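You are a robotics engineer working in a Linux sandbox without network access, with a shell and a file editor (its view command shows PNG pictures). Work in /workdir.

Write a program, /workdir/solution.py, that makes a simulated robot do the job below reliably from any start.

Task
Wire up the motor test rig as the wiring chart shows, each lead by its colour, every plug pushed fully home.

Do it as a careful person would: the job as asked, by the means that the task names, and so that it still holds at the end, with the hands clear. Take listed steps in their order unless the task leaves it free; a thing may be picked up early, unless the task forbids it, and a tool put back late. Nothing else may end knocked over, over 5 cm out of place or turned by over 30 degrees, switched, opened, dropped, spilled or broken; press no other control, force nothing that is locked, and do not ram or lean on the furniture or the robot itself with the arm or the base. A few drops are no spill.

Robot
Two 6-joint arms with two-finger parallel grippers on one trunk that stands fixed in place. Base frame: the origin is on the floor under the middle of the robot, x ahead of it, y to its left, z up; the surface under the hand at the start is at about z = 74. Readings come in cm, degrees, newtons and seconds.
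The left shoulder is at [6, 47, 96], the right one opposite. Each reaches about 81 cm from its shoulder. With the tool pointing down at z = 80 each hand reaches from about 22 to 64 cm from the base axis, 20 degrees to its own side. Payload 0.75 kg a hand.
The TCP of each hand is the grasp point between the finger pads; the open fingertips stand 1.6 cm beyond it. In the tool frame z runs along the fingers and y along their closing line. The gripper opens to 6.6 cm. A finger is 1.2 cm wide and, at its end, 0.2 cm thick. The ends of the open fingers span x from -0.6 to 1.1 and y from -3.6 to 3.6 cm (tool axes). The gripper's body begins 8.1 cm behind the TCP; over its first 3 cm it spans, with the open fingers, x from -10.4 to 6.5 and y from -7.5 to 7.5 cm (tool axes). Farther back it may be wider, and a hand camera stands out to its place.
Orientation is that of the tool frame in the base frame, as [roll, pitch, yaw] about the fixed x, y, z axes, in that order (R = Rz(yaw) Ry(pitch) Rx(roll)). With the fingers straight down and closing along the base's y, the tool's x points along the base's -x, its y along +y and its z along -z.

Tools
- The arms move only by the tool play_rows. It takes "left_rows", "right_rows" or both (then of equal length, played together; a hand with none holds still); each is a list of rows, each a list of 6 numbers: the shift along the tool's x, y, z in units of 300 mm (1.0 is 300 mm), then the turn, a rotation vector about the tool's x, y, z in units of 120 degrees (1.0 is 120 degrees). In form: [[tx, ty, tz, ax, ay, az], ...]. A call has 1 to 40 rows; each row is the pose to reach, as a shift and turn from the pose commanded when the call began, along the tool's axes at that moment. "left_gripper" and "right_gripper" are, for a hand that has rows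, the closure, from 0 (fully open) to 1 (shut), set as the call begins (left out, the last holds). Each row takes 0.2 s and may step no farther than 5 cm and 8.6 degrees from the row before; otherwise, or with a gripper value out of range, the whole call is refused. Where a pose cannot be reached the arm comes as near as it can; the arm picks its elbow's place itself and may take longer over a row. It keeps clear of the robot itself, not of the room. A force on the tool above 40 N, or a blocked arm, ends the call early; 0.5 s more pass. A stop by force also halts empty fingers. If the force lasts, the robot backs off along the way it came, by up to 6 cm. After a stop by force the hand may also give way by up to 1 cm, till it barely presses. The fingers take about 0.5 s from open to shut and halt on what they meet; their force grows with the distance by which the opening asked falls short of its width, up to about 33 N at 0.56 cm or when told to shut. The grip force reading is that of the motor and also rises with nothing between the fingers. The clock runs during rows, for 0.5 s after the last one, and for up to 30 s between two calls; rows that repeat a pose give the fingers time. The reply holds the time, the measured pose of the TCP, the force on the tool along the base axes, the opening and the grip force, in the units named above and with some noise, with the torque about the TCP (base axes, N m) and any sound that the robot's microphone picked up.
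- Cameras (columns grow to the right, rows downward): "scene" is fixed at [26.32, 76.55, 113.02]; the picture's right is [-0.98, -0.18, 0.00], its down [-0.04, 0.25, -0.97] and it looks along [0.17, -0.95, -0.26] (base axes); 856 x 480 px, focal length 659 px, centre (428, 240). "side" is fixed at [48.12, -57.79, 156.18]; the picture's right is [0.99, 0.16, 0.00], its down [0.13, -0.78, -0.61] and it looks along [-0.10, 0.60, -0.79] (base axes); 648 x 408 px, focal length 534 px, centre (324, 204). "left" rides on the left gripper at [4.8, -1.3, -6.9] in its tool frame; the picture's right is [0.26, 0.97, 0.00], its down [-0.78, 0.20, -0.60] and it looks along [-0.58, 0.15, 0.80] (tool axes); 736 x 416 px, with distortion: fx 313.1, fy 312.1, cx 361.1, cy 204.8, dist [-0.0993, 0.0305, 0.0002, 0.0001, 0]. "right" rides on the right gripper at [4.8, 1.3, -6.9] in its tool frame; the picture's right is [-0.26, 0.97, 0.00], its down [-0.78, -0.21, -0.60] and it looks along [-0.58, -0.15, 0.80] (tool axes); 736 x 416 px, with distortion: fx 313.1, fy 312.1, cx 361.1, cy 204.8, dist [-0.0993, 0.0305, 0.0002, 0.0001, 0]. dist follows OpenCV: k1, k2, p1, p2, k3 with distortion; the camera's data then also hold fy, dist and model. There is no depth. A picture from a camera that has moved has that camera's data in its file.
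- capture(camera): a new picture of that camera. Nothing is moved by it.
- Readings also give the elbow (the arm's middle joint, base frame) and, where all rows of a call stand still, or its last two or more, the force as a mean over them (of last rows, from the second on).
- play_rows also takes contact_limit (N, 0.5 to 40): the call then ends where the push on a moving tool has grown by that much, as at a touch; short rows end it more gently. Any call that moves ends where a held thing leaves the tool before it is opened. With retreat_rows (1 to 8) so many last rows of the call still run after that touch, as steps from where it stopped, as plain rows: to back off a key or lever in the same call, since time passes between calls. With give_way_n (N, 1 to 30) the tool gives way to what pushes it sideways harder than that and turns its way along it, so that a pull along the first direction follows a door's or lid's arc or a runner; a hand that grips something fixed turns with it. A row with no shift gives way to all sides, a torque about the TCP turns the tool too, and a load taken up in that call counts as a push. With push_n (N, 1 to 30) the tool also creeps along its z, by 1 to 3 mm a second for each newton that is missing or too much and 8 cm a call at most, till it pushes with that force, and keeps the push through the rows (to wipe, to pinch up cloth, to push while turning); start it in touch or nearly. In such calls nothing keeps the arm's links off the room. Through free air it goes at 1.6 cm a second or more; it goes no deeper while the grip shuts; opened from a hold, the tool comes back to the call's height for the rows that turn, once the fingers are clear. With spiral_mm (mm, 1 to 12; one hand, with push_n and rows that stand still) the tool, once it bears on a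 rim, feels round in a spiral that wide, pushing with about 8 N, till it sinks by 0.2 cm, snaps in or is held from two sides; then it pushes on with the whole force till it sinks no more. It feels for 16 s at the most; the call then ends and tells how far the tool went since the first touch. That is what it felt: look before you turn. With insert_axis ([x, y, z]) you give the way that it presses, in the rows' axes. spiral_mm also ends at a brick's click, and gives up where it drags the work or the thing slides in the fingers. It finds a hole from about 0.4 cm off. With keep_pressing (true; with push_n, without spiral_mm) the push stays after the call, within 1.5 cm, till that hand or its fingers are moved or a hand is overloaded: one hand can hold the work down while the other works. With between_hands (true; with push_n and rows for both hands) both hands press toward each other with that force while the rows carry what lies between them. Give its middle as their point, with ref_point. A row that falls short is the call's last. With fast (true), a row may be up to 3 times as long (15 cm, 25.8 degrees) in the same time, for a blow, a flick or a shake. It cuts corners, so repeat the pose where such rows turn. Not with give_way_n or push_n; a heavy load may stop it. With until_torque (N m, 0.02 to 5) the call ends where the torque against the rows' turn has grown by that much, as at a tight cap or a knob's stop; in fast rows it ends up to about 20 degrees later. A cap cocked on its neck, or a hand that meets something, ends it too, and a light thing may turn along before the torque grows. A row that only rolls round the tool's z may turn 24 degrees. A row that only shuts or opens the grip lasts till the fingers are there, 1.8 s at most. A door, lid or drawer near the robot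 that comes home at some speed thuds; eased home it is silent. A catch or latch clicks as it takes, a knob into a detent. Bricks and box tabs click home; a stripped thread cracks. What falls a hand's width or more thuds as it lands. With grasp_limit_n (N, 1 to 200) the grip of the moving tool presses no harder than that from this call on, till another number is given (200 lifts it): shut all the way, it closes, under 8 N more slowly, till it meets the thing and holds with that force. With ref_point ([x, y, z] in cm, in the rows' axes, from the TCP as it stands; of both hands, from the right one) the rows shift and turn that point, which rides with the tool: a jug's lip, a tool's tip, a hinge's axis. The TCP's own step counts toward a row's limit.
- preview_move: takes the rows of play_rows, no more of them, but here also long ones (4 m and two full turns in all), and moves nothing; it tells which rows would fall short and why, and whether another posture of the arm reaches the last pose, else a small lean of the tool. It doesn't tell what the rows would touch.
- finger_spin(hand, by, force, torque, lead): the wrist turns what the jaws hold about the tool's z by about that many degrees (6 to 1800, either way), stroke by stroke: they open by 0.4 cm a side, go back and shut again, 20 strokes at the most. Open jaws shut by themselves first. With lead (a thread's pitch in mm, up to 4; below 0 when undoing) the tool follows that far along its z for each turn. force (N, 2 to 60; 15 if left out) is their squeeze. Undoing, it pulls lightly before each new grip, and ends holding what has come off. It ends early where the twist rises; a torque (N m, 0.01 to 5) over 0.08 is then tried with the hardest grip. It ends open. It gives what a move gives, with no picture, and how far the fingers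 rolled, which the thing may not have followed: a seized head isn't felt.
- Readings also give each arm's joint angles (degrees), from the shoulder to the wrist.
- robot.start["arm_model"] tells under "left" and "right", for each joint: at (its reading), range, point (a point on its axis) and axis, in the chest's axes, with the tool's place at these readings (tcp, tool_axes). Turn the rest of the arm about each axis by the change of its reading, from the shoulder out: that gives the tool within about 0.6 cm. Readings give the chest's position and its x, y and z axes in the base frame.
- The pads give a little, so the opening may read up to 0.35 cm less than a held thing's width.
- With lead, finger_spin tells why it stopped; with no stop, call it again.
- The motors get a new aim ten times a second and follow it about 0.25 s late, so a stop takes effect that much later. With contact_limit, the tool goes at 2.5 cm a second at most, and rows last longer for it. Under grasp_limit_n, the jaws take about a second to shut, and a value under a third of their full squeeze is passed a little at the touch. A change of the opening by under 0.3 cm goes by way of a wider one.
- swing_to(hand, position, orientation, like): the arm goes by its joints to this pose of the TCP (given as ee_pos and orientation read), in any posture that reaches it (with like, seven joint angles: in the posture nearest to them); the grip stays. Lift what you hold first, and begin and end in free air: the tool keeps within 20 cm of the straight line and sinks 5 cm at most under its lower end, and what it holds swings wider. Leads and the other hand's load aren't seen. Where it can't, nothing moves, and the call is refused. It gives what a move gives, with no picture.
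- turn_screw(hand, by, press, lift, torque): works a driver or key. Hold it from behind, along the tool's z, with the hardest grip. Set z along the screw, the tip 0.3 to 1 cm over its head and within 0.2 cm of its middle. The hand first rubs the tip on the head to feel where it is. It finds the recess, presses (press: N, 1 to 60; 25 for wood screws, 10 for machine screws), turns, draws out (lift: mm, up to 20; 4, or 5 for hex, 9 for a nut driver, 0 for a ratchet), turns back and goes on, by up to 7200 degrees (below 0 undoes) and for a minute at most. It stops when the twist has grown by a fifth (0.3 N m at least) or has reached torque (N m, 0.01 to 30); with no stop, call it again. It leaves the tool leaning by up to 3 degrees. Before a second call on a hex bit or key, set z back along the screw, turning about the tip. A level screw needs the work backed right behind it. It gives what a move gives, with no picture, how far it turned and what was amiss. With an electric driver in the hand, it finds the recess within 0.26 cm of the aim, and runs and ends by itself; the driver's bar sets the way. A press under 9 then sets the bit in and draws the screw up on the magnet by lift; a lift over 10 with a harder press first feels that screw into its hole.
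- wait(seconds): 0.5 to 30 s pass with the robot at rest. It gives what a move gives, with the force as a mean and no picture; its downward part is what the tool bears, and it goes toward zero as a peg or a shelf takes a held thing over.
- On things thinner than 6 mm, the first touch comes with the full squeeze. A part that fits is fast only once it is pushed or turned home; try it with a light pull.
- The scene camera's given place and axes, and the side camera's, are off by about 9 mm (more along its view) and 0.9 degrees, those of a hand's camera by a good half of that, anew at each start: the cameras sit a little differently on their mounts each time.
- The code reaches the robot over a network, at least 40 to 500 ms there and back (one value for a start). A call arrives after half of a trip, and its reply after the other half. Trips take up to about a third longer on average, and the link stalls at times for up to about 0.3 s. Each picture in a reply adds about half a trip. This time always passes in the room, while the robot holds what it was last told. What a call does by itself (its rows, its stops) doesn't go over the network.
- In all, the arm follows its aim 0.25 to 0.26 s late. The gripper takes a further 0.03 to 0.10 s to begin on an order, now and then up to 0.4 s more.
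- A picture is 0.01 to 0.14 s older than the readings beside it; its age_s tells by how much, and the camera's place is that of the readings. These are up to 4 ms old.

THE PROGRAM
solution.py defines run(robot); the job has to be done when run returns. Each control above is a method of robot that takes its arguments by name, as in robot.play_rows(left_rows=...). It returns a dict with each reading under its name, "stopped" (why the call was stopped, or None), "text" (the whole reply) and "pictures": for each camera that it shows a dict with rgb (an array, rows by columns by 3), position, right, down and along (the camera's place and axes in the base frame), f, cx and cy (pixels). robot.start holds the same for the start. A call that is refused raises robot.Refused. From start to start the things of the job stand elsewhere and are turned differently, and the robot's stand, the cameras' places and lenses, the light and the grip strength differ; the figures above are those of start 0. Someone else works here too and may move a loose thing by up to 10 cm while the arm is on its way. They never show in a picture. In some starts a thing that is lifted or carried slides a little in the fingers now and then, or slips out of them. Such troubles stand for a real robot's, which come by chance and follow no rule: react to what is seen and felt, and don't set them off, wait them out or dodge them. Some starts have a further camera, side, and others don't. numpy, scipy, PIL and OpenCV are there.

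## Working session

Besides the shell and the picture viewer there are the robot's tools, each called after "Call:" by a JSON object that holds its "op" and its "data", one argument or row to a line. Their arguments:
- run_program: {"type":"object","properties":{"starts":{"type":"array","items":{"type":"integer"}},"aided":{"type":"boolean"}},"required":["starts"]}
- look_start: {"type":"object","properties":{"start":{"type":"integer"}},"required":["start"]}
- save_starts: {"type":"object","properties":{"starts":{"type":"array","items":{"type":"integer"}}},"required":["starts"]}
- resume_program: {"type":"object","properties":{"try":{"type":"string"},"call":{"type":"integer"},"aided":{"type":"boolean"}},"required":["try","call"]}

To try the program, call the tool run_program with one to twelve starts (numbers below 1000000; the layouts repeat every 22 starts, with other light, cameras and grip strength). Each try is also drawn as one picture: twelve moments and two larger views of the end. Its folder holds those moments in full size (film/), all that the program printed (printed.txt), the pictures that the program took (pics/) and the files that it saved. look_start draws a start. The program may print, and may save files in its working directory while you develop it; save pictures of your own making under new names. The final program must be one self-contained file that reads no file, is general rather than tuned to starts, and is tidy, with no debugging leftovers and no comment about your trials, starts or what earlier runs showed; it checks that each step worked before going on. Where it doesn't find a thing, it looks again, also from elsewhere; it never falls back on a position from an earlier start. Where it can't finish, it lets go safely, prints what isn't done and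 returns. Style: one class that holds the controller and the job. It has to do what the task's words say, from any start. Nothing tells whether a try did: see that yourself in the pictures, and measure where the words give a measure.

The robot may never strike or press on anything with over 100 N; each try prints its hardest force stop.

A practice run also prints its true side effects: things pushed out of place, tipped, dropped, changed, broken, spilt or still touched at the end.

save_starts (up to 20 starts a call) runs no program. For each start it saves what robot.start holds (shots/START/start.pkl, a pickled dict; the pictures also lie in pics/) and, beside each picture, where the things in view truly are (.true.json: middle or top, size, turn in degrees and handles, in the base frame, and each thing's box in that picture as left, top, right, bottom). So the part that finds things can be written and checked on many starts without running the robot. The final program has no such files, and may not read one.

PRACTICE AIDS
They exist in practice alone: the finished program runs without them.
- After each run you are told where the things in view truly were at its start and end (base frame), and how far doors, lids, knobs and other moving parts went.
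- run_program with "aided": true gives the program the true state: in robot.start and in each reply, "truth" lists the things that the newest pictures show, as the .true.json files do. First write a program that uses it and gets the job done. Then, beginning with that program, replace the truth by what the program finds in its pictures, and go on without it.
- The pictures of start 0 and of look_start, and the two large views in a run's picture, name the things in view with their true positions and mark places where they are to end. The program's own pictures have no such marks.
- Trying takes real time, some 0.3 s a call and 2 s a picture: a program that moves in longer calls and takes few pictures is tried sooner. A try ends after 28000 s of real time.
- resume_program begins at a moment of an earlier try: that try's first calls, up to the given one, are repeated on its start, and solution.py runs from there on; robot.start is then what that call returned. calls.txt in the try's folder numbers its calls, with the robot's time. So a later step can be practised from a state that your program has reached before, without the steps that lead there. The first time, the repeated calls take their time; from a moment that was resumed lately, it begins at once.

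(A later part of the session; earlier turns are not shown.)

```bash
cd /workdir; cat runs/010_start0/debug.txt | cut -c1-210 | sed -n 20,200p
```

```text
[22]  look right 0 at [-9.07 -3.82 39.79] res [ 0. -0.  0.] [0. 0. 0.]
[22]    chart_colours {'black': ['motor -', 'supply -'], 'red': ['supply +', 'ammeter IN'], 'yellow': ['ammeter OUT', 'motor +'], 'green': ['voltmeter +', 'motor S+'], 'blue': ['motor S-', 'voltmeter -']}
[23]  travel right [-13.1    1.18  18.54] err [ 0.1  -0.31 -0.36] q [ 57. -55.  70.  -8.  69.  59.]
[24]  look right 224 at [-13.01   0.85  18.2 ] res [-0.    0.01  0.01] [ 0.01 -0.03 -0.1 ]
[24]    find_plugs black [-7.3   6.22] -92 s0.67 e[-0.01  0.29 -0.01] [-3.75  6.21] -91 s0.66 e[-0.05  0.18 -0.01]
[24]    find_plugs red [-10.67   6.22] -93 s0.80 e[ 0.    0.29 -0.01] [-11.01  10.66] -92 s0.40 part e[-0.33  4.73 -0.01]
[24]    find_plugs yellow [-10.68  -5.65] 90 s0.81 e[-0.09  0.02 -0.01] [-14.29  -5.63] 91 s0.80 e[-0.01  0.04 -0.01]
[24]    find_plugs green [-7.32 -5.64] 91 s0.83 e[-0.03  0.03 -0.01] [-3.75 -5.62] 92 s0.82 e[-0.07  0.05 -0.01]
[24]    find_plugs blue [ 3.12 -5.64] 94 s0.80 e[-0.22 -0.07 -0.02] [-0.39 -5.63] 91 s0.80 e[-0.1  -0.06 -0.01] [ -0.33 -26.41] -70 s0.63 part e[  0.14 -21.8   -0.01] [ -0.49 -24.64] 79 s0.41 part e[ -0.09 -19.
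[24] PLAN voltmeter - right from [ 3.12 -5.64] 94 pitch 35 skew,roll [-15. -15.] spot None
[25]  travel right [ 2.75 -5.98  6.69] err [ 0.24  0.01 -0.  ] q [  30.  -46.   87.   53.   20. -100.]
[26]  look right 281 at [ 2.8  -5.86  6.52] res [-0.04 -0.15 -0.05] [0.25 0.05 0.07]
[26]    find_plugs blue [ 3.28 -5.43] 90 s0.78 part e[-0.02  0.14 -0.01] [-0.36 -5.38] -93 s0.63 part e[-0.08 -0.81 -0.01]
[26] RECOVER RuntimeError('the plug is not where it was')
[26] PLAN voltmeter - right from [ 3.12 -5.64] 94 pitch 35 skew,roll [-15. -15.] spot None
[27]  travel right [ 2.75 -5.98  6.69] err [-0.14 -0.05 -0.08] q [ 30. -46.  88.  52.  20. -99.]
[28]  look right 289 at [ 2.61 -6.    6.63] res [-0.   -0.09 -0.03] [0.15 0.07 0.04]
[28]    find_plugs blue [ 3.3  -5.43] 92 s0.81 part e[-0.02  0.14 -0.01] [-0.32 -5.38] -89 s0.66 part e[-0.01 -0.81 -0.01]
[28] RECOVER RuntimeError('the plug is not where it was')
[28] PLAN voltmeter - right from [ 3.12 -5.64] 94 pitch 35 skew,roll [-15. -15.] spot None
[29]  travel right [ 2.75 -5.98  6.69] err [0.15 0.23 0.46] q [  30.  -46.   88.   53.   20. -101.]
[30]  look right 281 at [ 2.89 -5.77  7.12] res [-0.03 -0.08 -0.03] [0.13 0.03 0.04]
[30]    find_plugs blue [ 3.24 -5.5 ] -92 s0.67 part e[-0.08 -0.93 -0.01] [-0.34 -5.44] -91 s0.52 part e[-0.05 -0.87 -0.01]
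[30] RECOVER RuntimeError('the plug is not where it was')
[30] PLAN voltmeter - right from [ 3.12 -5.64] 94 pitch 35 skew,roll [-15. -15.] spot None
[31]  travel right [ 2.75 -5.98  6.69] err [-0.2  -0.26 -0.22] q [ 30. -46.  89.  52.  20. -99.]
[32]  look right 293 at [ 2.57 -6.23  6.47] res [-0.02 -0.05 -0.03] [ 0.1  -0.03  0.06]
[32]    find_plugs blue [ 3.31 -5.53] 91 s0.91 part e[ 0.    0.04 -0.01] [-0.3  -5.39] -89 s0.73 part e[ 0.01 -0.82 -0.01]
[32] RECOVER RuntimeError('the plug is not where it was')
[32] PLAN voltmeter - right from [ 3.12 -5.64] 94 pitch 35 skew,roll [-15. -15.] spot None
[33]  travel right [ 2.75 -5.98  6.69] err [0.12 0.09 0.08] q [  30.  -46.   88.   52.   20. -100.]
[34]  look right 283 at [ 2.89 -5.88  6.79] res [-0.   -0.02 -0.01] [0.07 0.03 0.11]
[34]    find_plugs blue [ 3.27 -5.5 ] -90 s0.76 part e[-0.03 -0.93 -0.01] [-0.33 -5.42] -90 s0.59 part e[-0.03 -0.85 -0.01]
[34] RECOVER RuntimeError('the plug is not where it was')
[34] PLAN voltmeter - right from [ 3.12 -5.64] 94 pitch 35 skew,roll [-15. -15.] spot None
[35]  travel right [ 2.75 -5.98  6.69] err [-0.01 -0.05 -0.17] q [ 30. -46.  88.  52.  20. -99.]
[36]  look right 293 at [ 2.75 -6.03  6.52] res [-0.   -0.02 -0.01] [ 0.03 -0.05  0.06]
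[36]    find_plugs blue [ 3.28 -5.46] -90 s0.83 part e[-0.02 -0.89 -0.01] [-0.3  -5.39] -89 s0.67 part e[ 0.01 -0.82 -0.01]
[36] RECOVER RuntimeError('the plug is not where it was')
[36] PLAN voltmeter - right from [ 3.12 -5.64] 94 pitch 35 skew,roll [-15. -15.] spot None
[37]  travel right [ 2.75 -5.98  6.69] err [-0.02 -0.15 -0.16] q [ 30. -46.  88.  51.  20. -99.]
[38]  look right 286 at [ 2.72 -6.12  6.51] res [-0.01 -0.03 -0.02] [0.08 0.05 0.07]
[38]    find_plugs blue [ 3.3  -5.45] 92 s0.88 part e[-0.01  0.12 -0.01] [-0.34 -5.38] -92 s0.68 part e[-0.06 -0.81 -0.01]
[38] RECOVER RuntimeError('the plug is not where it was')
[38] PLAN voltmeter - right from [ 3.12 -5.64] 94 pitch 35 skew,roll [-15. -15.] spot None
[39]  travel right [ 2.75 -5.98  6.69] err [-0.06  0.07  0.02] q [  30.  -46.   88.   53.   20. -101.]
[40]  look right 286 at [ 2.66 -5.9   6.71] res [-0.   -0.05 -0.02] [0.12 0.03 0.03]
[40]    find_plugs blue [ 3.26 -5.46] -91 s0.76 part e[-0.05 -0.89 -0.01] [-0.35 -5.39] -92 s0.63 part e[-0.06 -0.82 -0.01]
[40] RECOVER RuntimeError('the plug is not where it was')
[40] PLAN voltmeter - right from [ 3.12 -5.64] 94 pitch 35 skew,roll [-15. -15.] spot None
[41]  travel right [ 2.75 -5.98  6.69] err [ 0.01 -0.13 -0.02] q [ 30. -46.  88.  52.  20. -99.]
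[42]  look right 287 at [ 2.78 -6.1   6.67] res [-0.   -0.03 -0.02] [0.09 0.03 0.02]
[42]    find_plugs blue [ 3.31 -5.4 ] 92 s0.81 part e[-0.01  0.17 -0.01] [-0.29 -5.39] -88 s0.68 part e[ 0.03 -0.82 -0.01]
[42] RECOVER RuntimeError('the plug is not where it was')
[42] PLAN voltmeter - right from [ 3.12 -5.64] 94 pitch 35 skew,roll [-15. -15.] spot None
[43]  travel right [ 2.75 -5.98  6.69] err [-0.04 -0.14 -0.02] q [ 30. -46.  88.  52.  20. -99.]
[44]  look right 290 at [ 2.71 -6.12  6.68] res [ 0.   -0.02 -0.02] [ 0.04  0.02 -0.  ]
[44]    find_plugs blue [ 3.3  -5.46] -89 s0.82 part e[ 0.01 -0.89 -0.01] [-0.29 -5.4 ] -88 s0.67 part e[ 0.03 -0.83 -0.01]
[44] RECOVER RuntimeError('the plug is not where it was')
[44] PLAN supply - left from [-3.75  6.21] -91 pitch 28 skew,roll [-0.  0.] spot None
[46]  travel left [-3.74  6.48  6.75] err [-0.93 -1.02 -1.15] q [-49. -25.  46. -19.  52.  56.]
[47]  look left 120 at [-4.78  5.64  5.67] res [-0.03  0.11  0.1 ] [-0.15  0.07 -0.47]
[47]    find_plugs black [-3.55  6.33] -90 s0.79 e[ 0.15  0.3  -0.01] [-7.2   6.34] -89 s0.73 part e[ 0.11  0.41 -0.01] [-14.    -4.03] -94 s0.38 part e[-6.73 -9.95 -0.01] [-3.73 -5.11] -80 s0.38 e[  0.06 -11.1
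[48]  glide [-3.55  6.61  5.05] err [-0.1   0.12 -0.53]
[49]  glide [-3.55  6.61  3.55] err [ 0.28 -0.13  0.39]
[50]  look left 156 at [-3.4   6.31  3.92] res [0.08 0.18 0.  ] [-0.16  0.1  -0.27]
[50]    find_plugs black [-3.67  6.23] -89 s0.76 e[ 0.04  0.2  -0.01] [-7.17  6.49] -93 s0.70 e[ 0.11  0.56 -0.01] [-13.66   6.3 ] 87 s0.44 part e[-6.33  1.37 -0.01] [-0.4  -3.67] 78 s0.38 e[ 3.41 -8.71 -0.01] 
[51]  glide [-3.67  6.5   2.55] err [-0.23  0.13 -0.16]
[52]  glide [-3.67  6.5   1.75] err [ 0.07 -0.06  0.08]
[53]  fingers 1.04 33.2
[54]  glide [-3.48  6.43  6.92] err [-0.06  0.16 -0.16]
[55]  look left 150 at [-3.49  6.54  6.74] res [ 0.08  0.1  -0.03] [-0.11  0.12  0.05]
[55]    find_held black s 0.81 moved [-0.11 -0.    0.07] 1.11 e [0.01 0.3  0.05]
[55]   via [array([-3.5,  6.5,  8.7])]
[56]  travel left [-1.73 30.1   5.08] err [-0.13 -0.46  0.21] q [-41. -51.  98.  47.  27. -75.]
[57]  look left 92 at [-1.8  29.66  5.19] res [-0.08  0.05 -0.08] [-0.07 -0.08 -0.08]
[57]    find_held black s 0.89 moved [-0.05 -0.01  0.02] -0.47 e [-0.12  0.09 -0.06]
[58]  glide [ 0.13 30.11  5.06] err [-0.06 -0.02 -0.12]
[59]  glide [ 1.23 30.11  5.06] err [0.06 0.04 0.06]
[60]  look left 59 at [ 1.28 30.19  5.09] res [-0.08  0.02 -0.1 ] [-0.01 -0.1  -0.05]
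[60]    find_held black s 0.86 moved [-0.   -0.01  0.02] 0.57 e [-0.15  0.04  0.04]
[61]  glide [ 1.92 30.13  5.04] err [-0.07  0.04 -0.05]
[62]  glide [ 2.42 30.13  5.04] err [ 0.03 -0.04 -0.01]
[63]  look left 76 at [ 2.45 30.07  5.05] res [-0.07  0.02 -0.07] [ 0.02 -0.06 -0.08]
[63]    find_held black s 0.87 moved [-0.04 -0.01 -0.01] 0.62 e [-0.22  0.1  -0.01]
[64]  glide [ 2.95 30.13  5.05] err [-0.05  0.04 -0.06]
[64]  push from [-0.45  0.04 -0.06] F0 [-10.9   6.6   4.7] q [-37. -46.  88.  42.  29. -67.]
[65]    pin [ 0.18 -0.03 -0.01] dF [ 1.3 -1.6 -0.6] |F| 11.57
[66]    pin [ 0.58 -0.05  0.  ] dF [-3.71  2.89 -1.49] |F| 17.71
[67]    pin [ 0.96 -0.07 -0.02] dF [-2.59 -1.41  1.01] |F| 15.55
[68]    pin [ 1.11 -0.06 -0.02] dF [-12.31   3.66   0.22] |F| 25.85
[69]    pin [ 1.3  -0.08  0.02] dF [-12.61   1.86  -1.07] |F| 25.25
[70]    >> None snap
[70]    pin [ 1.58 -0.09  0.02] dF [-16.61   4.24   0.23] |F| 29.98
[71]    pin [ 1.58 -0.08  0.03] dF [ 13.93 -11.66  -3.52] |F| 6.04
[71]  PUSH supply - True
[72]  fingers 2.24 0.0
[73]  glide [ 2.79 30.15  8.99] err [-0.07  0.06  0.08]
[74]  look left 111 at [ 2.72 30.29  9.07] res [-0.05 -0.05 -0.06] [ 0.05 -0.08 -0.04]
[74]    find_seated black supply - depth 1.8 s 0.67 true [array([ 5.6 , 30.03,  4.  ])]
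[74] PLAN motor - right from [-7.17  6.49] -93 pitch 20 skew,roll [10. 15.] spot None
[76]  travel right [-7.48  6.58  6.72] err [-0.38  0.53 -1.56] q [ 62. -18.  30. -25.  84. 149.]
[77]  look right 37 at [-7.91  7.01  5.16] res [0.07 0.05 0.  ] [-0.04  0.1  -0.14]
[77]    find_plugs black [-7.3   6.18] -89 s0.77 e[ 0.01  0.25 -0.01] [-3.89 -5.34] -83 s0.39 e[  3.47 -11.27  -0.01]
[78]  glide [-7.62  6.24  5.02] err [-0.06 -0.21 -0.49]
[79]  glide [-7.62  6.24  3.52] err [-0.02 -0.17  0.05]
[80]  look right 50 at [-7.6   6.18  3.56] res [-0.03 -0.    0.01] [ 0.01 -0.06 -0.02]
[80]    find_plugs black [-7.28  6.34] -89 s0.73 e[ 0.03  0.41 -0.01] [-7.19  8.85] 81 s0.51 part e[ 0.19  3.92 -0.01] [-3.9  -4.67] -86 s0.38 e[  3.44 -10.6   -0.01]
[81]  glide [-7.6   6.4   2.52] err [0.22 0.31 0.33]
[82]  glide [-7.6   6.4   1.72] err [-0.02 -0.03  0.29]
[83]  fingers 1.06 33.1
[84]  glide [-7.59  6.39  6.88] err [-0.24 -0.05 -0.56]
[85]  look right 54 at [-7.85  6.24  6.31] res [ 0.06  0.03 -0.02] [-0.04  0.07 -0.1 ]
[85]    find_held black s 0.84 moved [ 0.1  -0.   -0.02] -4.66 e [ 0.14  0.08 -0.07]
[85] RECOVER RuntimeError('the plug did not go into motor -')
[86]  travel right [-4.07  4.    7.17] err [-0.12 -0.16  0.01] q [ 53. -35.  58. -14.  56.  58.]
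[87]  look right 85 at [-4.16  3.96  7.19] res [ 0.02 -0.04 -0.  ] [0.19 0.05 0.04]
[88]  glide [-4.07  4.    4.67] err [ 0.14 -0.2   0.15]
[89]  glide [-4.07  4.    3.17] err [-0.05  0.1   0.13]
[90]  glide [-4.07  4.    2.17] err [-0.09 -0.04 -0.16]
[91]  fingers 2.54 0.7
[92]  glide [-4.07  4.    7.17] err [0.13 0.17 0.03]
[93]  look right 85 at [-3.95  4.17  7.21] res [ 0.01 -0.04  0.01] [0.13 0.02 0.  ]
[93]    find_plugs black [-4.3   3.46] -28 s0.77 e[-0.05  0.19 -0.01]
[93] PLAN motor - right from [-4.3   3.46] -28 pitch 28 skew,roll [-0.  0.] spot None
[94]  travel right [-4.54  3.59  6.75] err [-0.04  0.12  0.32] q [ 58. -31.  53. -30.  66.  97.]
[95]  look right 114 at [-4.58  3.68  7.08] res [ 0.   -0.01  0.01] [ 0.1   0.   -0.04]
[95]    find_plugs black [-4.29  3.49] -27 s0.88 part e[-0.05  0.24 -0.01]
[95] RECOVER RuntimeError('the plug is not where it was')
[95] PLAN motor - right from [-4.3   3.46] -28 pitch 28 skew,roll [-0.  0.] spot None
[96]  travel right [-4.54  3.59  6.75] err [ 0.01 -0.06  0.01] q [ 58. -30.  52. -30.  67.  97.]
[97]  look right 105 at [-4.54  3.52  6.79] res [0.02 0.01 0.03] [0.07 0.03 0.01]
[97]    find_plugs black [-4.32  3.51] -27 s0.91 part e[-0.08  0.25 -0.01]
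[97] RECOVER RuntimeError('the plug is not where it was')
[97] PLAN motor - right from [-4.3   3.46] -28 pitch 28 skew,roll [-0.  0.] spot None
[98]  travel right [-4.54  3.59  6.75] err [0.18 0.23 0.15] q [ 58. -30.  52. -30.  66.  97.]
[99]  look right 116 at [-4.36  3.83  6.86] res [-0.01 -0.    0.  ] [ 0.07 -0.    0.05]
[99]    find_plugs black [-4.32  3.5 ] -27 s0.91 part e[-0.07  0.24 -0.01]
[99] RECOVER RuntimeError('the plug is not where it was')
[99] PLAN motor - right from [-4.3   3.46] -28 pitch 28 skew,roll [-0.  0.] spot None
[100]  travel right [-4.54  3.59  6.75] err [-0.27 -0.32 -0.3 ] q [ 58. -30.  53. -30.  67.  97.]
[101]  look right 98 at [-4.81  3.24  6.48] res [0.01 0.02 0.02] [ 0.03  0.02 -0.  ]
[101]    find_plugs black [-4.34  3.51] -28 s0.97 part e[-0.09  0.25 -0.01]
[101] RECOVER RuntimeError('the plug is not where it was')
[101] PLAN motor - right from [-4.3   3.46] -28 pitch 28 skew,roll [-0.  0.] spot None
[102]  travel right [-4.54  3.59  6.75] err [-0.03  0.22  0.1 ] q [ 58. -30.  52. -30.  67.  97.]
[103]  look right 111 at [-4.56  3.82  6.84] res [0.   0.   0.01] [0.06 0.02 0.01]
[103]    find_plugs black [-4.31  3.51] -28 s0.75 part e[-0.07  0.24 -0.01]
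[103] RECOVER RuntimeError('the plug is not where it was')
[103] PLAN motor - right from [-4.3   3.46] -28 pitch 28 skew,roll [-0.  0.] spot None
[104]  travel right [-4.54  3.59  6.75] err [ 0.   -0.2  -0.43] q [ 58. -30.  53. -30.  66.  97.]
[105]  look right 98 at [-4.56  3.41  6.33] res [-0.02  0.    0.03] [ 0.07 -0.01 -0.01]
[105]    find_plugs black [-4.36  3.53] -27 s0.90 part e[-0.12  0.27 -0.01]
[105] RECOVER RuntimeError('the plug is not where it was')
[105] PLAN motor - right from [-4.3   3.46] -28 pitch 28 skew,roll [-0.  0.] spot None
[106]  travel right [-4.54  3.59  6.75] err [0.05 0.1  0.35] q [ 58. -30.  52. -30.  67.  97.]
[107]  look right 105 at [-4.46  3.68  7.09] res [ 0.   -0.01  0.01] [ 0.05 -0.02 -0.03]
[107]    find_plugs black [-4.24  3.45] -27 s0.88 part e[ 0.01  0.2  -0.01]
[107] RECOVER RuntimeError('the plug is not where it was')
[107] PLAN motor - right from [-4.3   3.46] -28 pitch 28 skew,roll [-0.  0.] spot None
[108]  travel right [-4.54  3.59  6.75] err [-0.17 -0.01 -0.22] q [ 58. -30.  53. -30.  66.  97.]
[109]  look right 100 at [-4.73  3.56  6.56] res [-0.    0.02  0.03] [0.02 0.02 0.01]
[109]    find_plugs black [-4.31  3.53] -28 s0.76 part e[-0.07  0.26 -0.01]
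[109] RECOVER RuntimeError('the plug is not where it was')
[109] PLAN voltmeter + right from [-3.75 -5.62] 92 pitch 28 skew,roll [-0.  0.] spot None
[109]   via [array([-4.7,  3.6,  8.6])]
[110]  travel right [-3.74 -5.89  6.75] err [0.05 0.05 0.32] q [ 31. -48.  85.  37.  42. -87.]
[111]  look right 91 at [-3.71 -5.81  7.01] res [ 0.01 -0.04 -0.04] [ 0.07  0.05 -0.03]
[111]    find_plugs green [-3.66 -5.44] 93 s0.91 part e[ 0.01  0.23 -0.01] [-7.34 -5.35] 90 s0.71 part e[-0.04  0.32 -0.01]
[111] RECOVER RuntimeError('the plug is not where it was')
[111] PLAN voltmeter + right from [-3.75 -5.62] 92 pitch 28 skew,roll [-0.  0.] spot None
[112]  travel right [-3.74 -5.89  6.75] err [0.01 0.03 0.17] q [ 31. -48.  85.  37.  42. -88.]
[113]  look right 86 at [-3.72 -5.88  6.92] res [-0.   -0.03 -0.04] [ 0.06  0.01 -0.02]
[113]    find_plugs green [-3.68 -5.52] 92 s0.94 part e[ 0.01  0.15 -0.01] [-7.32 -5.36] 93 s0.71 part e[-0.04  0.31 -0.01]
[113] RECOVER RuntimeError('the plug is not where it was')
[113] PLAN voltmeter + right from [-3.75 -5.62] 92 pitch 28 skew,roll [-0.  0.] spot None
[114]  travel right [-3.74 -5.89  6.75] err [ 0.04  0.06 -0.05] q [ 31. -47.  85.  37.  42. -88.]
[115]  look right 85 at [-3.71 -5.81  6.72] res [ 0.03 -0.04 -0.03] [ 0.06  0.07 -0.03]
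[115]    find_plugs green [-3.67 -5.53] 91 s0.97 part e[ 0.01  0.14 -0.01] [-7.3  -5.33] 93 s0.75 part e[-0.03  0.34 -0.01]
[115] RECOVER RuntimeError('the plug is not where it was')
[115] PLAN voltmeter + right from [-3.75 -5.62] 92 pitch 28 skew,roll [-0.  0.] spot None
```

```bash
cd /workdir; cat dev/pl1.py dev/mont.py dev/common.py; cat solution.py; python3 - <<'E'
import json,glob
print(open(glob.glob('shots/0/pics/*side.true.json')[0]).read()[:1800])
E
```

```text
from common import *
def box_points(low,high,step=2.0):
    axes=[np.linspace(a,b,int(np.ceil((b-a)/step))+1) for a,b in zip(low,high)]
    p=np.array(list(product(*axes))); return p[((p==low)|(p==high)).sum(1)>=2]
BODY=np.vstack([box_points(*b) for b in (((-2.2,-7.5,-10.4),(2.2,7.5,-7.4)),((-11.2,-2.3,-13.6),(-3,2.3,-9)),((3,-2.4,-9.6),(6.5,2.4,-6.8)),((-3.5,-3.5,-23),(3.5,3.5,-10)))])
def fingers(op):
    w=(FINGER_END+(FINGER_ROOT-FINGER_END)*np.linspace(0,1.35,7)[:,None,None]).reshape(-1,3)
    k=np.array(list(product((-2.5,0,2.7),(.7,2.8),(-4.4,-5.5,-7.4))))
    return np.vstack([finger_points(np.vstack([w,k]),op,s) for s in(1,-1)])
OBST=np.array([((6.5,19.9,-2),(16,34.7,10.8)),((6.5,5.6,-2),(16,17,10.8)),((6.5,-17.1,-2),(16,2.7,6.9)),((6.5,-31.9,-2),(16,-20.5,10.8)),((8.6,-13.5,0),(14,-2.1,12.6)),
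  ((5.2,21.1,7.6),(7,26,9.6)),((5.2,6.9,7.6),(7,8.9,9.6)),((5.2,-30.7,7.6),(7,-28.7,9.6)),((15,-90,13),(90,90,90))],float)
def gap(P,boxes):
    d=np.maximum(boxes[:,0]-P[...,None,:],P[...,None,:]-boxes[:,1])
    return (norm(np.maximum(d,0),axis=-1)+np.minimum(d.max(-1),0)).min((-1,-2))
def place(T,P): return np.einsum('...ij,pj->...pi',T[...,:3,:3],P)+T[...,None,:3,3]
def clear(G,T,op,plugged=()):
    boxes=np.array(list(OBST)+[((2,y-.6,3.3),(7,y+.6,4.5)) for y in plugged])
    stand=np.array([((-60,-80,0),(18,80,83.3))],float)
    B=place(T,BODY); F=place(T,fingers(op))
    return np.minimum.reduce([gap(B,boxes)-.5,gap(place(G@T,BODY),stand)-.5,B[...,2].min(-1)-1.8,gap(F,boxes),gap(place(G@T,fingers(op)),stand)])
def hold(th):
    R=tool_rotation(0,th); return frame(R,np.array([-.15,0,0.05])-R@np.array([.39,0,1.0]))
def strain(q):
    over=lambda x,s:np.maximum(x/s,0)**2
    bad=(q[...,2]<26)|(q[...,1]>-10)|(q[...,4]<14)|(q[...,4]>120)|(np.abs(q[...,[3,5]]).max(-1)>168)
    return np.where(bad,np.inf,over(50-q[...,2],15)+over(28-q[...,4],8))
def reading(h,G,T):
    q=inverse(h,G@T); d=inverse(h,G@shift(x=.1)@T)-q
    P,tw=forward(h,q); tw=np.degrees(tw); W=P[:3,3]-20*P[:3,2]
    J=(tw[:3,:3]+np.cross(tw[3:,:3].T,W).T)/100
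    tau=np.where(d[:3]>0,[-.5,-1.6,-1.7],[.5,3.3,2.0]); F=np.linalg.solve(J.T,tau)-19*G[:3,0]; return norm(F)
PL={'blue':[(3.3,-5.55,90),(-.3,-5.55,90)],'green':[(-3.7,-5.55,90),(-7.3,-5.55,90)],'black':[(-3.7,6,-90),(-7.3,6,-90)],'yellow':[(-10.7,-5.55,90),(-14.3,-5.55,90)],'red':[(-10.7,6,-90),(-14.3,6,-90)]}
SO={'blue':[-28.8,-14.4],'green':[-23.6,-9.6],'black':[30.1,-4.8],'yellow':[0,8.7],'red':[24.5,13.9]}
def cc(c): return np.where(c<.25,np.inf,(np.maximum(1.0-c,0)/.5)**2)
def best(G,p,y,plugged):
    out=[]
    for h in HANDS:
        for th in (15,20,25,30,35,40):
            r1=np.arange(-25,26,5.); T1=frame(turn(2,p[2])@turn(0,r1),(p[0],p[1],.6))@hold(th); q1=inverse(h,G@T1); g1=clear(G,T1,2.6,plugged)
            c1=strain(q1)+cc(g1)+(r1/12)**2
            r2=np.arange(-45,46,5.); T2=frame(turn(0,r2),(5.2,y,3.9))@hold(th); q2=inverse(h,G@T2); g2=np.minimum(clear(G,T2,1.1,plugged),clear(G,T2,2.0,plugged)+.2)
            c2=strain(q2)+strain(inverse(h,G@shift(x=-6)@T2))+cc(g2)+(r2/25)**2+(np.maximum(70-q2[:,2],0)/12)**2
            i,j=c1.argmin(),c2.argmin()
            out.append((c1[i]+c2[j]+((th-28)/8)**2,h,th,r1[i],r2[j],q1[i,2],q2[j,2],g1[i],g2[j],reading(h,G,T2[j]) if np.isfinite(c2[j]) else 0,c1[i],c2[j]))
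    return min(out)
if __name__=='__main__':
  for s in range(22):
    S,G=shot(s); plugged=[]; line=[]
    for c in PL:
        for p,y in zip(PL[c],SO[c]):
            b=best(G,p,y,plugged); plugged.append(y)
            line.append('%s %4.1f %s%d %+d %+d b%d/%d F%d'%(c[:3],b[0],b[1][0],b[2],b[3],b[4],b[5],b[6],b[9]) if b[0]>4 and np.isfinite(b[0]) else (c[:3]+' INF' if b[0]>4 else ''))
    print(s,G[:2,3].round(),' | '.join(l for l in line if l))
import sys, cv2, numpy as np, glob, os
def mont(ims, cols=2, scale=1.0):
    h=max(i.shape[0] for i in ims); w=max(i.shape[1] for i in ims)
    ims=[cv2.copyMakeBorder(i,0,h-i.shape[0],0,w-i.shape[1],cv2.BORDER_CONSTANT) for i in ims]
    while len(ims)%cols: ims.append(np.zeros_like(ims[0]))
    m=np.vstack([np.hstack(ims[j:j+cols]) for j in range(0,len(ims),cols)])
    return cv2.resize(m,None,fx=scale,fy=scale,interpolation=cv2.INTER_AREA if scale<1 else cv2.INTER_CUBIC) if scale!=1 else m
if __name__=='__main__':
    out,cols,scale=sys.argv[1],int(sys.argv[2]),float(sys.argv[3])
    ims=[]
    for f in sys.argv[4:]:
        im=cv2.imread(f)
        if 'left' in f or 'right' in f: im=im[::-1,::-1].copy()
        cv2.putText(im,os.path.basename(f)[:-4],(5,20),0,0.6,(0,0,255),2); ims.append(im)
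    cv2.imwrite(out,mont(ims,cols,scale))
import sys; sys.path.insert(0,'/workdir/dev')
from p1_geometry import *
from mont import mont
import pickle, json, glob
np.set_printoptions(precision=2, suppress=True, linewidth=220)
def pose(r,h): return frame(Rotation.from_euler("xyz", r[f"{h}_orientation"], degrees=True).as_matrix(), r[f"{h}_ee_pos"])
def cam(p): return frame(np.c_[p['right'],p['down'],p['along']],p['position'])
def shot(s):
    S=pickle.load(open(f'/workdir/shots/{s}/start.pkl','rb'))
    for f in glob.glob(f'/workdir/shots/{s}/pics/*.true.json'):
        j=json.load(open(f)); j=j if isinstance(j,list) else j.get('things',j)
        for x in j:
            if 'rig' in x['name']: t=x
    return S,frame(turn(2,t['yaw']+90),t['centre'][:2]+[75.4])@shift(y=-.23)
def bgr(p,g=.7): return (255*(p['rgb']/255.)**g).astype('u1')[...,::-1].copy()
def fixed(S,G,c):
    p=S['pictures'][c]; v=make_view(p); prior=inv(cam(p))@G
    A=adjoint(inv(prior)); cov=A@spread(1,1)@A.T
    st=slide_outline(v,RIG_OUTLINE,[prior],30)[0]
    f=fit_outline(v,RIG_OUTLINE,prior,cov,(6,4,3,2,2),st); v.rig=f.pose; v.fit=f; return v
import sys; sys.path.insert(0,'/workdir/dev')
import wrap
def run(robot):
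    wrap.debug(robot)
{"time_s": 0.0, "things": [{"name": "red test lead", "centre": [35.6, 10.3, 75.7], "corners": [[34.7, 20.1, 75.6], [33.8, -0.5, 76.0], [37.4, -0.5, 76.0], [36.9, 20.0, 75.6]], "top_z": 76.0, "box": [313, 140, 338, 219]}, {"name": "red plug", "centre": [33.8, -3.1, 76.0], "size": [1.2, 1.2, 5.2], "yaw": 180.0, "tilt": 90, "foot_top_z": [75.4, 76.6], "box": [296, 221, 304, 240]}, {"name": "red plug", "centre": [37.4, -3.1, 76.0], "size": [1.2, 1.2, 5.2], "yaw": 1.0, "tilt": 90, "foot_top_z": [75.4, 76.6], "box": [315, 219, 323, 243]}, {"name": "yellow test lead", "centre": [35.7, -27.1, 75.7], "corners": [[33.8, -16.3, 76.0], [34.5, -36.6, 75.6], [37.0, -36.7, 75.6], [37.5, -16.3, 76.0]], "top_z": 76.0, "box": [256, 291, 306, 408]}, {"name": "yellow plug", "centre": [33.8, -13.7, 76.0], "size": [1.2, 1.2, 5.2], "yaw": 0.0, "tilt": 90, "foot_top_z": [75.4, 76.6], "box": [282, 265, 292, 292]}, {"name": "yellow plug", "centre": [37.5, -13.7, 76.0], "size": [1.2, 1.2, 5.2], "yaw": 180.0, "tilt": 90, "foot_top_z": [75.4, 76.6], "box": [303, 268, 312, 295]}, {"name": "black test lead", "centre": [42.6, 13.4, 75.6], "corners": [[41.0, 26.0, 75.6], [40.8, -0.5, 76.0], [44.4, -0.4, 76.0], [43.5, 26.0, 75.6]], "top_z": 76.0, "box": [347, 123, 374, 174]}, {"name": "black plug", "centre": [40.8, -3.1, 76.0], "size": [1.2, 1.2, 5.2], "yaw": 0.0, "tilt": 90, "foot_top_z": [75.4, 76.6], "box": [333, 222, 341, 246]}, {"name": "black plug", "centre": [44.4, -3.0, 76.0], "size": [1.2, 1.2, 5.2], "yaw": 0.0, "tilt": 90, "foot_top_z": [75.4, 76.6], "box": [353, 230, 360, 249]}, {"name": "green test lead", "centre": [42.7, -27.0, 75.7], "corners": [[40.8, -16.3, 76.0], [41.3, -36.2, 75.6], [43.7, -36.4, 75.6], [44.5, -16.3, 76.0]], "top_z": 76.0, "box": [302, 297, 347, 408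]}, {"name": "green 
```

```bash
cd /workdir; cat runs/010_start0/debug.txt | cut -c1-190 | sed -n 240,460p | grep -v "not where\|PLAN volt"
```

```text
[134]    find_plugs red [-10.55   6.49] -89 s0.83 part e[ 0.16  0.56 -0.01] [-14.08   6.38] 90 s0.76 part e[ 0.22  1.45 -0.01]
[134] PLAN supply + left from [-10.67   6.22] -93 pitch 35 skew,roll [-0.  0.] spot None
[135]  travel left [-10.65   6.63   6.73] err [-0.11  0.06 -0.15] q [-51. -38.  71. -36.  37.  72.]
[136]  look left 0 at [-10.76   6.69   6.58] res [0. 0. 0.] [-0. -0. -0.]
[136]    find_plugs red [-10.53   6.47] -92 s0.97 part e[ 0.16  0.54 -0.01] [-14.09   6.37] 91 s0.79 part e[ 0.2   1.44 -0.01]
[136] PLAN supply + left from [-10.67   6.22] -93 pitch 35 skew,roll [-0.  0.] spot None
[137]  travel left [-10.65   6.63   6.73] err [ 0.05 -0.14  0.28] q [-51. -38.  70. -35.  38.  71.]
[138]  look left 0 at [-10.6    6.48   7.01] res [0. 0. 0.] [ 0.  0. -0.]
[138]    find_plugs red [-10.54   6.38] 90 s0.78 part e[ 0.17  1.45 -0.01] [-14.06   6.37] 88 s0.68 part e[ 0.26  1.44 -0.01]
[138] PLAN supply + left from [-10.67   6.22] -93 pitch 35 skew,roll [-0.  0.] spot None
[139]  travel left [-10.65   6.63   6.73] err [-0.06  0.19 -0.07] q [-51. -38.  71. -36.  37.  72.]
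[140]  look left 0 at [-10.72   6.81   6.65] res [ 0. -0.  0.] [ 0. -0.  0.]
[140]    find_plugs red [-10.56   6.48] -91 s0.97 part e[ 0.14  0.55 -0.01] [-14.08   6.37] 90 s0.79 part e[ 0.22  1.44 -0.01]
[140] PLAN supply + left from [-10.67   6.22] -93 pitch 35 skew,roll [-0.  0.] spot None
[141]  travel left [-10.65   6.63   6.73] err [0.08 0.08 0.11] q [-51. -38.  70. -35.  38.  71.]
[142]  look left 0 at [-10.57   6.71   6.84] res [ 0. -0.  0.] [-0.  0. -0.]
[142]    find_plugs red [-10.5    6.32] -92 s0.94 part e[ 0.18  0.39 -0.01] [-14.07   6.37] 90 s0.74 part e[ 0.24  1.44 -0.01]
[142] PLAN supply + left from [-10.67   6.22] -93 pitch 35 skew,roll [-0.  0.] spot None
[143]  travel left [-10.65   6.63   6.73] err [-0.1  -0.03 -0.08] q [-51. -38.  70. -36.  37.  72.]
[144]  look left 0 at [-10.75   6.6    6.65] res [-0. -0.  0.] [-0. -0.  0.]
[144]    find_plugs red [-10.49   6.37] -91 s0.94 part e[ 0.2   0.44 -0.01] [-14.05   6.33] 88 s0.75 part e[ 0.27  1.4  -0.01]
[144] PLAN supply + left from [-10.67   6.22] -93 pitch 35 skew,roll [-0.  0.] spot None
[145]  travel left [-10.65   6.63   6.73] err [ 0.1  -0.14  0.14] q [-51. -37.  70. -36.  38.  72.]
[146]  look left 0 at [-10.55   6.48   6.87] res [ 0.  0. -0.] [-0.  0.  0.]
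[146]    find_plugs red [-10.53   6.34] 91 s0.81 part e[ 0.16  1.41 -0.01] [-14.04   6.33] 88 s0.70 part e[ 0.28  1.4  -0.01]
[146] PLAN supply + left from [-10.67   6.22] -93 pitch 35 skew,roll [-0.  0.] spot None
[147]  travel left [-10.65   6.63   6.73] err [-0.09  0.16 -0.17] q [-51. -38.  71. -35.  37.  72.]
[148]  look left 0 at [-10.74   6.78   6.55] res [ 0. -0. -0.] [-0. -0.  0.]
[148]    find_plugs red [-10.53   6.35] -91 s0.80 part e[ 0.16  0.42 -0.01] [-14.07   6.32] 89 s0.78 part e[ 0.24  1.39 -0.01]
[148] PLAN supply + left from [-10.67   6.22] -93 pitch 35 skew,roll [-0.  0.] spot None
[149]  travel left [-10.65   6.63   6.73] err [ 0.04 -0.12  0.31] q [-51. -38.  70. -36.  37.  72.]
[150]  look left 0 at [-10.61   6.5    7.04] res [ 0.  0. -0.] [ 0. -0.  0.]
[150]    find_plugs red [-10.56   6.39] 90 s0.81 part e[ 0.14  1.46 -0.01] [-14.07   6.36] 89 s0.68 part e[ 0.24  1.43 -0.01]
[150] PLAN supply + left from [-10.67   6.22] -93 pitch 35 skew,roll [-0.  0.] spot None
[151]  travel left [-10.65   6.63   6.73] err [ 0.16  0.08 -0.03] q [-51. -37.  70. -35.  38.  71.]
[152]  look left 0 at [-10.49   6.71   6.69] res [ 0.  0. -0.] [0. 0. 0.]
[152]    find_plugs red [-10.52   6.4 ] -92 s0.94 part e[ 0.17  0.47 -0.01] [-14.06   6.34] 88 s0.77 part e[ 0.25  1.41 -0.01]
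[152] PLAN motor + right from [-10.68  -5.65] 90 pitch 28 skew,roll [-0.  0.] spot None
[154]  travel right [-10.68  -5.93   6.75] err [ 0.01  0.2  -0.87] q [ 37. -54. 100.  41.  32. -87.]
[155]  look right 32 at [-10.64  -5.72   5.88] res [0.   0.   0.01] [-0.02  0.03 -0.04]
[155]    find_plugs yellow [-14.29  -5.27] -88 s0.83 part e[ 0.03 -0.6  -0.01] [-10.65  -5.43] 89 s0.81 e[-0.04  0.24 -0.01]
[156]  glide [-10.66  -5.7    5.05] err [-0.06 -0.17 -0.15]
[157]  glide [-10.66  -5.7    3.55] err [-0.08 -0.05 -0.17]
[158]  look right 0 at [-10.74  -5.75   3.37] res [-0.  0.  0.] [ 0.  0. -0.]
[158]    find_plugs yellow [-14.32  -5.3 ] 89 s0.80 e[-0.02  0.37 -0.01] [-10.64  -5.37] 91 s0.79 e[-0.05  0.3  -0.01]
[159]  glide [-10.63  -5.65   2.55] err [0.13 0.21 0.22]
[160]  glide [-10.63  -5.65   1.75] err [-0.02 -0.19 -0.01]
[161]  fingers 1.03 32.6
[162]  glide [-10.77  -5.8    6.72] err [-0.    0.1  -0.01]
[163]  look right 62 at [-10.78  -5.7    6.75] res [ 0.01 -0.01  0.03] [-0.02  0.02 -0.02]
[163]    find_held yellow s 0.87 moved [-0.03 -0.01  0.19] -3.79 e [0.11 0.2  0.11]
[163]   via [array([-2. , -0.2,  6.9])]
[164]  travel right [-1.97 -0.16  4.88] err [-0.01 -0.41 -0.39] q [ 48. -42.  79. -22.  29.  66.]
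[165]  look right 73 at [-2.02 -0.49  4.5 ] res [-0.03 -0.07  0.04] [0.22 0.03 0.05]
[165]    find_held yellow s 0.86 moved [-0.08  0.01  0.06] -0.45 e [-0.04  0.14  0.07]
[166]  glide [-0.08 -0.17  4.83] err [0.02 0.1  0.08]
[167]  glide [ 1.02 -0.17  4.83] err [ 0.01 -0.04  0.04]
[168]  look right 112 at [ 1.06 -0.22  4.86] res [ 0.01 -0.06  0.02] [0.19 0.06 0.09]
[168]    find_held yellow s 0.86 moved [-0.11  0.    0.08] 0.79 e [-0.16  0.1   0.11]
[169]  glide [ 1.81 -0.16  4.74] err [0.05 0.18 0.06]
[170]  glide [ 2.31 -0.16  4.74] err [-0.01 -0.02 -0.09]
[171]  look right 104 at [ 2.3  -0.19  4.66] res [ 0.   -0.06  0.02] [0.13 0.05 0.08]
[171]    find_held yellow s 0.86 moved [ 0.03  0.   -0.03] -0.54 e [-0.08  0.15  0.09]
[172]  glide [ 2.79 -0.17  4.77] err [-0.07  0.   -0.03]
[172]  push from [-0.47 -0.01 -0.02] F0 [-12.9 -12.3   1.6] q [ 44. -37.  69. -17.  33.  58.]
[173]    pin [-0.05  0.11 -0.08] dF [-4.29 -2.41  2.61] |F| 23.01
[174]    pin [-0.04  0.32 -0.21] dF [-3.29  1.79  4.81] |F| 20.34
[175]    pin [-0.    0.53 -0.42] dF [-14.77  -4.94   4.64] |F| 33.19
[176]    pin [-0.07  0.53 -0.35] dF [ 2.19  2.4  -2.21] |F| 14.59
[176]  PUSH motor + False
[177]  glide [-1.81 -0.17  4.77] err [ 0.03 -0.08 -0.21]
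[178]  look right 90 at [-1.83 -0.24  4.54] res [-0.05 -0.05  0.01] [ 0.24 -0.02 -0.04]
[178]    find_held yellow s 0.85 moved [-0.09  0.    0.07] 1.71 e [-0.21  0.09  0.12]
[179]  travel right [-1.75 -0.16  4.7 ] err [-0.07 -0.03 -0.02] q [ 48. -42.  79. -25.  28.  68.]
[180]  look right 92 at [-1.78 -0.2   4.69] res [-0.   -0.04  0.01] [ 0.18  0.02 -0.09]
[180]    find_held yellow s 0.85 moved [-0.06  0.01  0.05] 0.45 e [-0.3   0.13  0.24]
[181]  glide [ 0.11 -0.15  4.64] err [0.04 0.1  0.19]
[182]  glide [ 1.21 -0.15  4.64] err [ 0.   -0.03  0.05]
[183]  look right 122 at [ 1.2  -0.18  4.7 ] res [-0.01 -0.05  0.02] [0.16 0.03 0.09]
[183]    find_held yellow s 0.85 moved [ 0.04 -0.01 -0.03] -0.8 e [-0.26  0.14  0.13]
[184]  glide [ 1.88 -0.15  4.68] err [ 0.    0.   -0.02]
[185]  glide [ 2.38 -0.15  4.68] err [ 0.08 -0.03  0.02]
[186]  look right 105 at [ 2.49 -0.19  4.69] res [ 0.02 -0.04  0.  ] [0.12 0.05 0.08]
[186]    find_held yellow s 0.85 moved [ 0.02 -0.   -0.03] 0.1 e [-0.16  0.13  0.08]
[187]  glide [ 2.85 -0.15  4.71] err [ 0.06 -0.05 -0.02]
[187]  push from [-0.34 -0.06 -0.03] F0 [-11.9 -12.7   2. ] q [ 44. -37.  69. -19.  32.  60.]
[188]    pin [-0.12 -0.   -0.09] dF [-5.49 -2.22  2.02] |F| 23.25
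[189]    pin [-0.1   0.32 -0.35] dF [-10.88  -2.94   3.63] |F| 28.19
[190]    pin [-0.08  0.51 -0.52] dF [-15.38  -2.96   2.54] |F| 31.76
[191]    pin [-0.13  0.72 -0.45] dF [16.23 17.86 -0.86] |F| 6.84
[191]  PUSH motor + False
[192]  glide [-1.75 -0.15  4.99] err [-0.13 -0.3  -0.28]
[193]  look right 86 at [-1.91 -0.46  4.72] res [-0.01 -0.03  0.02] [0.12 0.02 0.06]
[193]    find_held yellow s 0.85 moved [0.01 0.   0.  ] -0.08 e [-0.15  0.17  0.11]
[194]  travel right [-1.76 -0.16  4.99] err [ 0.11 -0.02  0.24] q [ 48. -42.  79. -25.  29.  69.]
[195]  look right 106 at [-1.64 -0.17  5.24] res [ 0.01 -0.04  0.03] [0.17 0.05 0.09]
[195]    find_held yellow s 0.86 moved [ 0.04 -0.   -0.03] -0.61 e [-0.14  0.16  0.11]
[196]  glide [ 0.01 -0.16  5.02] err [ 0.08  0.14 -0.04]
[197]  glide [ 1.11 -0.16  5.02] err [-0.21  0.08  0.01]
[198]  look right 119 at [ 0.91 -0.08  4.99] res [ 0.01 -0.04 -0.  ] [0.17 0.06 0.1 ]
[198]    find_held yellow s 0.85 moved [-0.   -0.01 -0.  ] -0.18 e [-0.2   0.15  0.05]
[199]  glide [ 1.81 -0.15  5.02] err [-0.03  0.04 -0.04]
[200]  glide [ 2.31 -0.15  5.02] err [ 0.08 -0.03  0.03]
[201]  look right 110 at [ 2.36 -0.18  5.06] res [-0.01 -0.05  0.01] [0.07 0.05 0.07]
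[201]    find_held yellow s 0.86 moved [ 0.11  0.01 -0.08] -1.84 e [-0.03  0.16  0.05]
[202]  glide [ 2.72 -0.17  5.11] err [ 0.04 -0.09 -0.07]
[202]  push from [-0.36 -0.09  0.21] F0 [-13.2 -12.    2.4] q [ 44. -37.  67. -14.  35.  54.]
[203]    pin [0.09 0.03 0.32] dF [-0.2  0.6  0.5] |F| 17.83
[204]    pin [0.5  0.01 0.28] dF [4.68 5.62 1.38] |F| 11.3
[205]    pin [ 0.84 -0.02  0.24] dF [-6.49 -1.93  0.12] |F| 24.24
[206]    pin [1.05 0.   0.2 ] dF [-6.99 -2.63 -0.58] |F| 24.99
[207]    pin [ 1.14 -0.02  0.25] dF [-15.77  -5.66   3.15] |F| 34.37
[208]    pin [ 1.16 -0.02  0.24] dF [-19.17  -6.48   1.76] |F| 37.49
[209]    pin [ 1.2  -0.01  0.2 ] dF [-19.78  -4.58   1.46] |F| 37.09
[210]    >> stopped in row 2 (right hand): the force on the tool passed its limit at 40 N (the readings are from after the stop); the commanded pose is now the measured one None
[210]    pin [1.22 0.04 0.2 ] dF [14.44 14.96 -0.15] |F| 3.92
[211]    pin [1.21 0.02 0.22] dF [15.23 15.06 -5.06] |F| 4.49
[211]  PUSH motor + False
[212]  glide [-1.88 -0.17  4.55] err [-0.02 -0.04  0.37]
[213]  look right 98 at [-1.9  -0.21  4.92] res [-0.01 -0.04  0.01] [0.1  0.03 0.03]
[213]    find_held yellow s 0.86 moved [-0.07  0.    0.05] 0.94 e [-0.09  0.14  0.04]
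[214]  travel right [-1.82 -0.17  4.5 ] err [0.07 0.15 0.25] q [ 48. -42.  78. -23.  29.  67.]
[215]  look right 97 at [-1.74 -0.03  4.76] res [ 0.01 -0.03  0.02] [0.1  0.04 0.06]
[215]    find_held yellow s 0.86 moved [-0.06 -0.    0.05] 0.85 e [-0.17  0.1   0.13]
[216]  glide [ 0.03 -0.16  4.45] err [-0.03 -0.03 -0.09]
[217]  glide [ 1.13 -0.16  4.45] err [-0.01  0.08 -0.11]
[218]  look right 101 at [ 1.11 -0.07  4.33] res [-0.01 -0.03  0.02] [0.06 0.02 0.  ]
[218]    find_held yellow s 0.85 moved [-0.04  0.01  0.03] 0.55 e [-0.27  0.06  0.13]
[219]  glide [ 1.87 -0.16  4.41] err [ 0.06 -0.12  0.06]
[220]  glide [ 2.37 -0.16  4.41] err [-0.09  0.05 -0.11]
[221]  look right 104 at [ 2.28 -0.11  4.31] res [-0.   -0.03  0.02] [0.08 0.03 0.03]
[221]    find_held yellow s 0.85 moved [-0.02  0.    0.02] -0.05 e [-0.21  0.12  0.13]
[222]  glide [ 2.89 -0.16  4.39] err [ 0.02  0.04 -0.03]
[222]  push from [-0.38  0.03 -0.31] F0 [-11.1  -9.8   2.9] q [ 44. -36.  69. -19.  32.  59.]
[223]    pin [-0.2   0.04 -0.21] dF [-5.58 -3.82  0.92] |F| 21.87
[224]    pin [-0.15  0.25 -0.47] dF [-9.19 -2.04  2.03] |F| 23.99
[225]    pin [-0.15  0.36 -0.6 ] dF [-18.75  -8.68   3.26] |F| 35.63
[226]    pin [-0.21  0.51 -0.57] dF [13.04 12.35 -3.95] |F| 3.35
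[226]  PUSH motor + False
[227]  glide [-1.71  0.12  4.67] err [ 0.02 -0.29 -0.12]
[228]  look right 89 at [-1.69 -0.19  4.55] res [-0.   -0.01  0.01] [0.14 0.01 0.02]
[228]    find_held yellow s 0.85 moved [-0.07  0.01  0.06] 0.82 e [-0.35  0.14  0.23]
[229]  travel right [-1.65  0.12  4.61] err [-0.09 -0.04  0.  ] q [ 49. -41.  79. -26.  28.  70.]
[230]  look right 96 at [-1.75  0.07  4.64] res [ 0.   -0.01  0.03] [0.07 0.03 0.04]
[230]    find_held yellow s 0.85 moved [-0. -0. -0.] 0.21 e [-0.3   0.1   0.22]
[231]  glide [0.15 0.12 4.61] err [0.02 0.16 0.14]
[232]  glide [1.25 0.12 4.61] err [-0.  0.  0.]
[233]  look right 117 at [1.25 0.15 4.59] res [-0.   -0.03  0.01] [0.08 0.03 0.02]
[233]    find_held yellow s 0.85 moved [ 0.01 -0.   -0.01] -0.22 e [-0.29  0.07  0.17]
[234]  glide [1.94 0.12 4.62] err [ 0.04 -0.06  0.01]
[235]  glide [2.44 0.12 4.62] err [-0.02  0.09 -0.08]
[236]  look right 115 at [2.41 0.21 4.54] res [-0.01 -0.02  0.02] [0.06 0.05 0.08]
[236]    find_held yellow s 0.85 moved [-0.01 -0.    0.  ] -0.55 e [-0.34  0.13  0.13]
[237]  glide [2.96 0.13 4.62] err [-0.   -0.05  0.04]
[237]  push from [-0.4   0.26  0.04] F0 [-12.9 -11.8   3.3] q [ 44. -36.  68. -19.  32.  58.]
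[238]    pin [-0.27  0.42 -0.19] dF [-5.79 -1.82  1.22] |F| 23.56
[239]    pin [-0.22  0.7  -0.45] dF [-10.78  -4.15   1.63] |F| 28.96
[240]    pin [-0.21  0.75 -0.52] dF [-15.36  -6.97   2.45] |F| 34.4
[241]    pin [-0.27  0.84 -0.51] dF [ 9.85  9.44 -3.64] |F| 3.85
[241]  PUSH motor + False
[242]  glide [-1.64 -0.43  4.62] err [ 0.03 -0.17 -0.16]
[243]  look right 79 at [-1.6  -0.59  4.47] res [-0.   -0.02  0.02] [0.11 0.02 0.04]
[243]    find_held yellow s 0.86 moved [-0.02  0.01 -0.06] -1.33 e [-0.39  0.14  0.3 ]
[244]  travel right [-1.6  -0.45  4.68] err [0.08 0.04 0.07] q [ 47. -42.  79. -21.  29.  65.]
[245]  look right 91 at [-1.52 -0.4   4.74] res [-0.   -0.03  0.01] [ 0.11  0.02 -0.01]
[245]    find_held yellow s 0.86 moved [-0.04  0.    0.03] 0.61 e [-0.36  0.14  0.3 ]
[246]  glide [ 0.23 -0.45  4.64] err [0.04 0.06 0.21]
[247]  glide [ 1.33 -0.45  4.64] err [-0.15  0.01 -0.12]
[248]  look right 109 at [ 1.18 -0.45  4.54] res [ 0.01 -0.02  0.03] [0.1  0.05 0.07]
[248]    find_held yellow s 0.86 moved [-0.03  0.    0.02] -0.16 e [-0.38  0.08  0.32]
[249]  glide [ 2.06 -0.45  4.62] err [ 0.04 -0.07 -0.  ]
[250]  glide [ 2.56 -0.45  4.62] err [0.04 0.01 0.07]
[251]  look right 102 at [ 2.6  -0.45  4.68] res [ 0.   -0.01  0.02] [0.04 0.04 0.05]
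[251]    find_held yellow s 0.86 moved [-0.01 -0.   -0.  ] 0.06 e [-0.47  0.09  0.26]
[252]  glide [ 3.07 -0.45  4.62] err [-0.11  0.02 -0.11]
[252]  push from [-0.51 -0.27 -0.11] F0 [-12.4 -12.    2.2] q [ 44. -36.  68. -18.  33.  58.]
[253]    pin [-0.37 -0.02 -0.23] dF [-5.89 -1.12  2.42] |F| 22.97
[254]    pin [-0.35  0.17 -0.39] dF [-11.98  -3.85   2.64] |F| 29.46
[255]    pin [-0.3   0.26 -0.51] dF [-19.16  -5.08   5.26] |F| 36.64
[256]    pin [-0.36  0.35 -0.53] dF [16.71 19.67 -1.37] |F| 8.83
[256]  PUSH motor + False
Traceback (most recent call last):
  File "/workdir/dev/wrap.py", line 83, in debug
    try: job(w)
         ~~~^^^
  File "/workdir/dev/wrap.py", line 28, in <lambda>
    def debug(robot,job=lambda w:w.work(),save=True,cls=None):
                                 ~~~~~~^^
  File "/workdir/dev/sol.py", line 1199, in work
    self.wire(colour)
    ~~~~~~~~~^^^^^^^^
  File "/workdir/dev/sol.py", line 1184, in wire
    self.connect(colour)
    ~~~~~~~~~~~~^^^^^^^^
  File "/workdir/dev/sol.py", line 1164, in connect
    self.insert(hand, socket)
    ~~~~~~~~~~~^^^^^^^^^^^^^^
  File "/workdir/dev/sol.py", line 1117, in insert
    self.glide(hand, aim(-STAND_OFF))
                     ~~~^^^^^^^^^^^^
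  File "/workdir/dev/sol.py", line 1106, in aim
    return shift(0, *offsets[0]) @ at_socket(socket, depth, roll) @ inv(self.held.pose)
                     ~~~~~~~^^^
IndexError: list index out of range
[256] rig [-0.35 -0.57  0.18  0.06 -0.15 -0.26] [array([ 0.74, -0.27, -0.08, -4.  , -0.13, -0.72]), array([-0.42,  0.16, -0.07, -0.25,  1.93,  1.02])]
```

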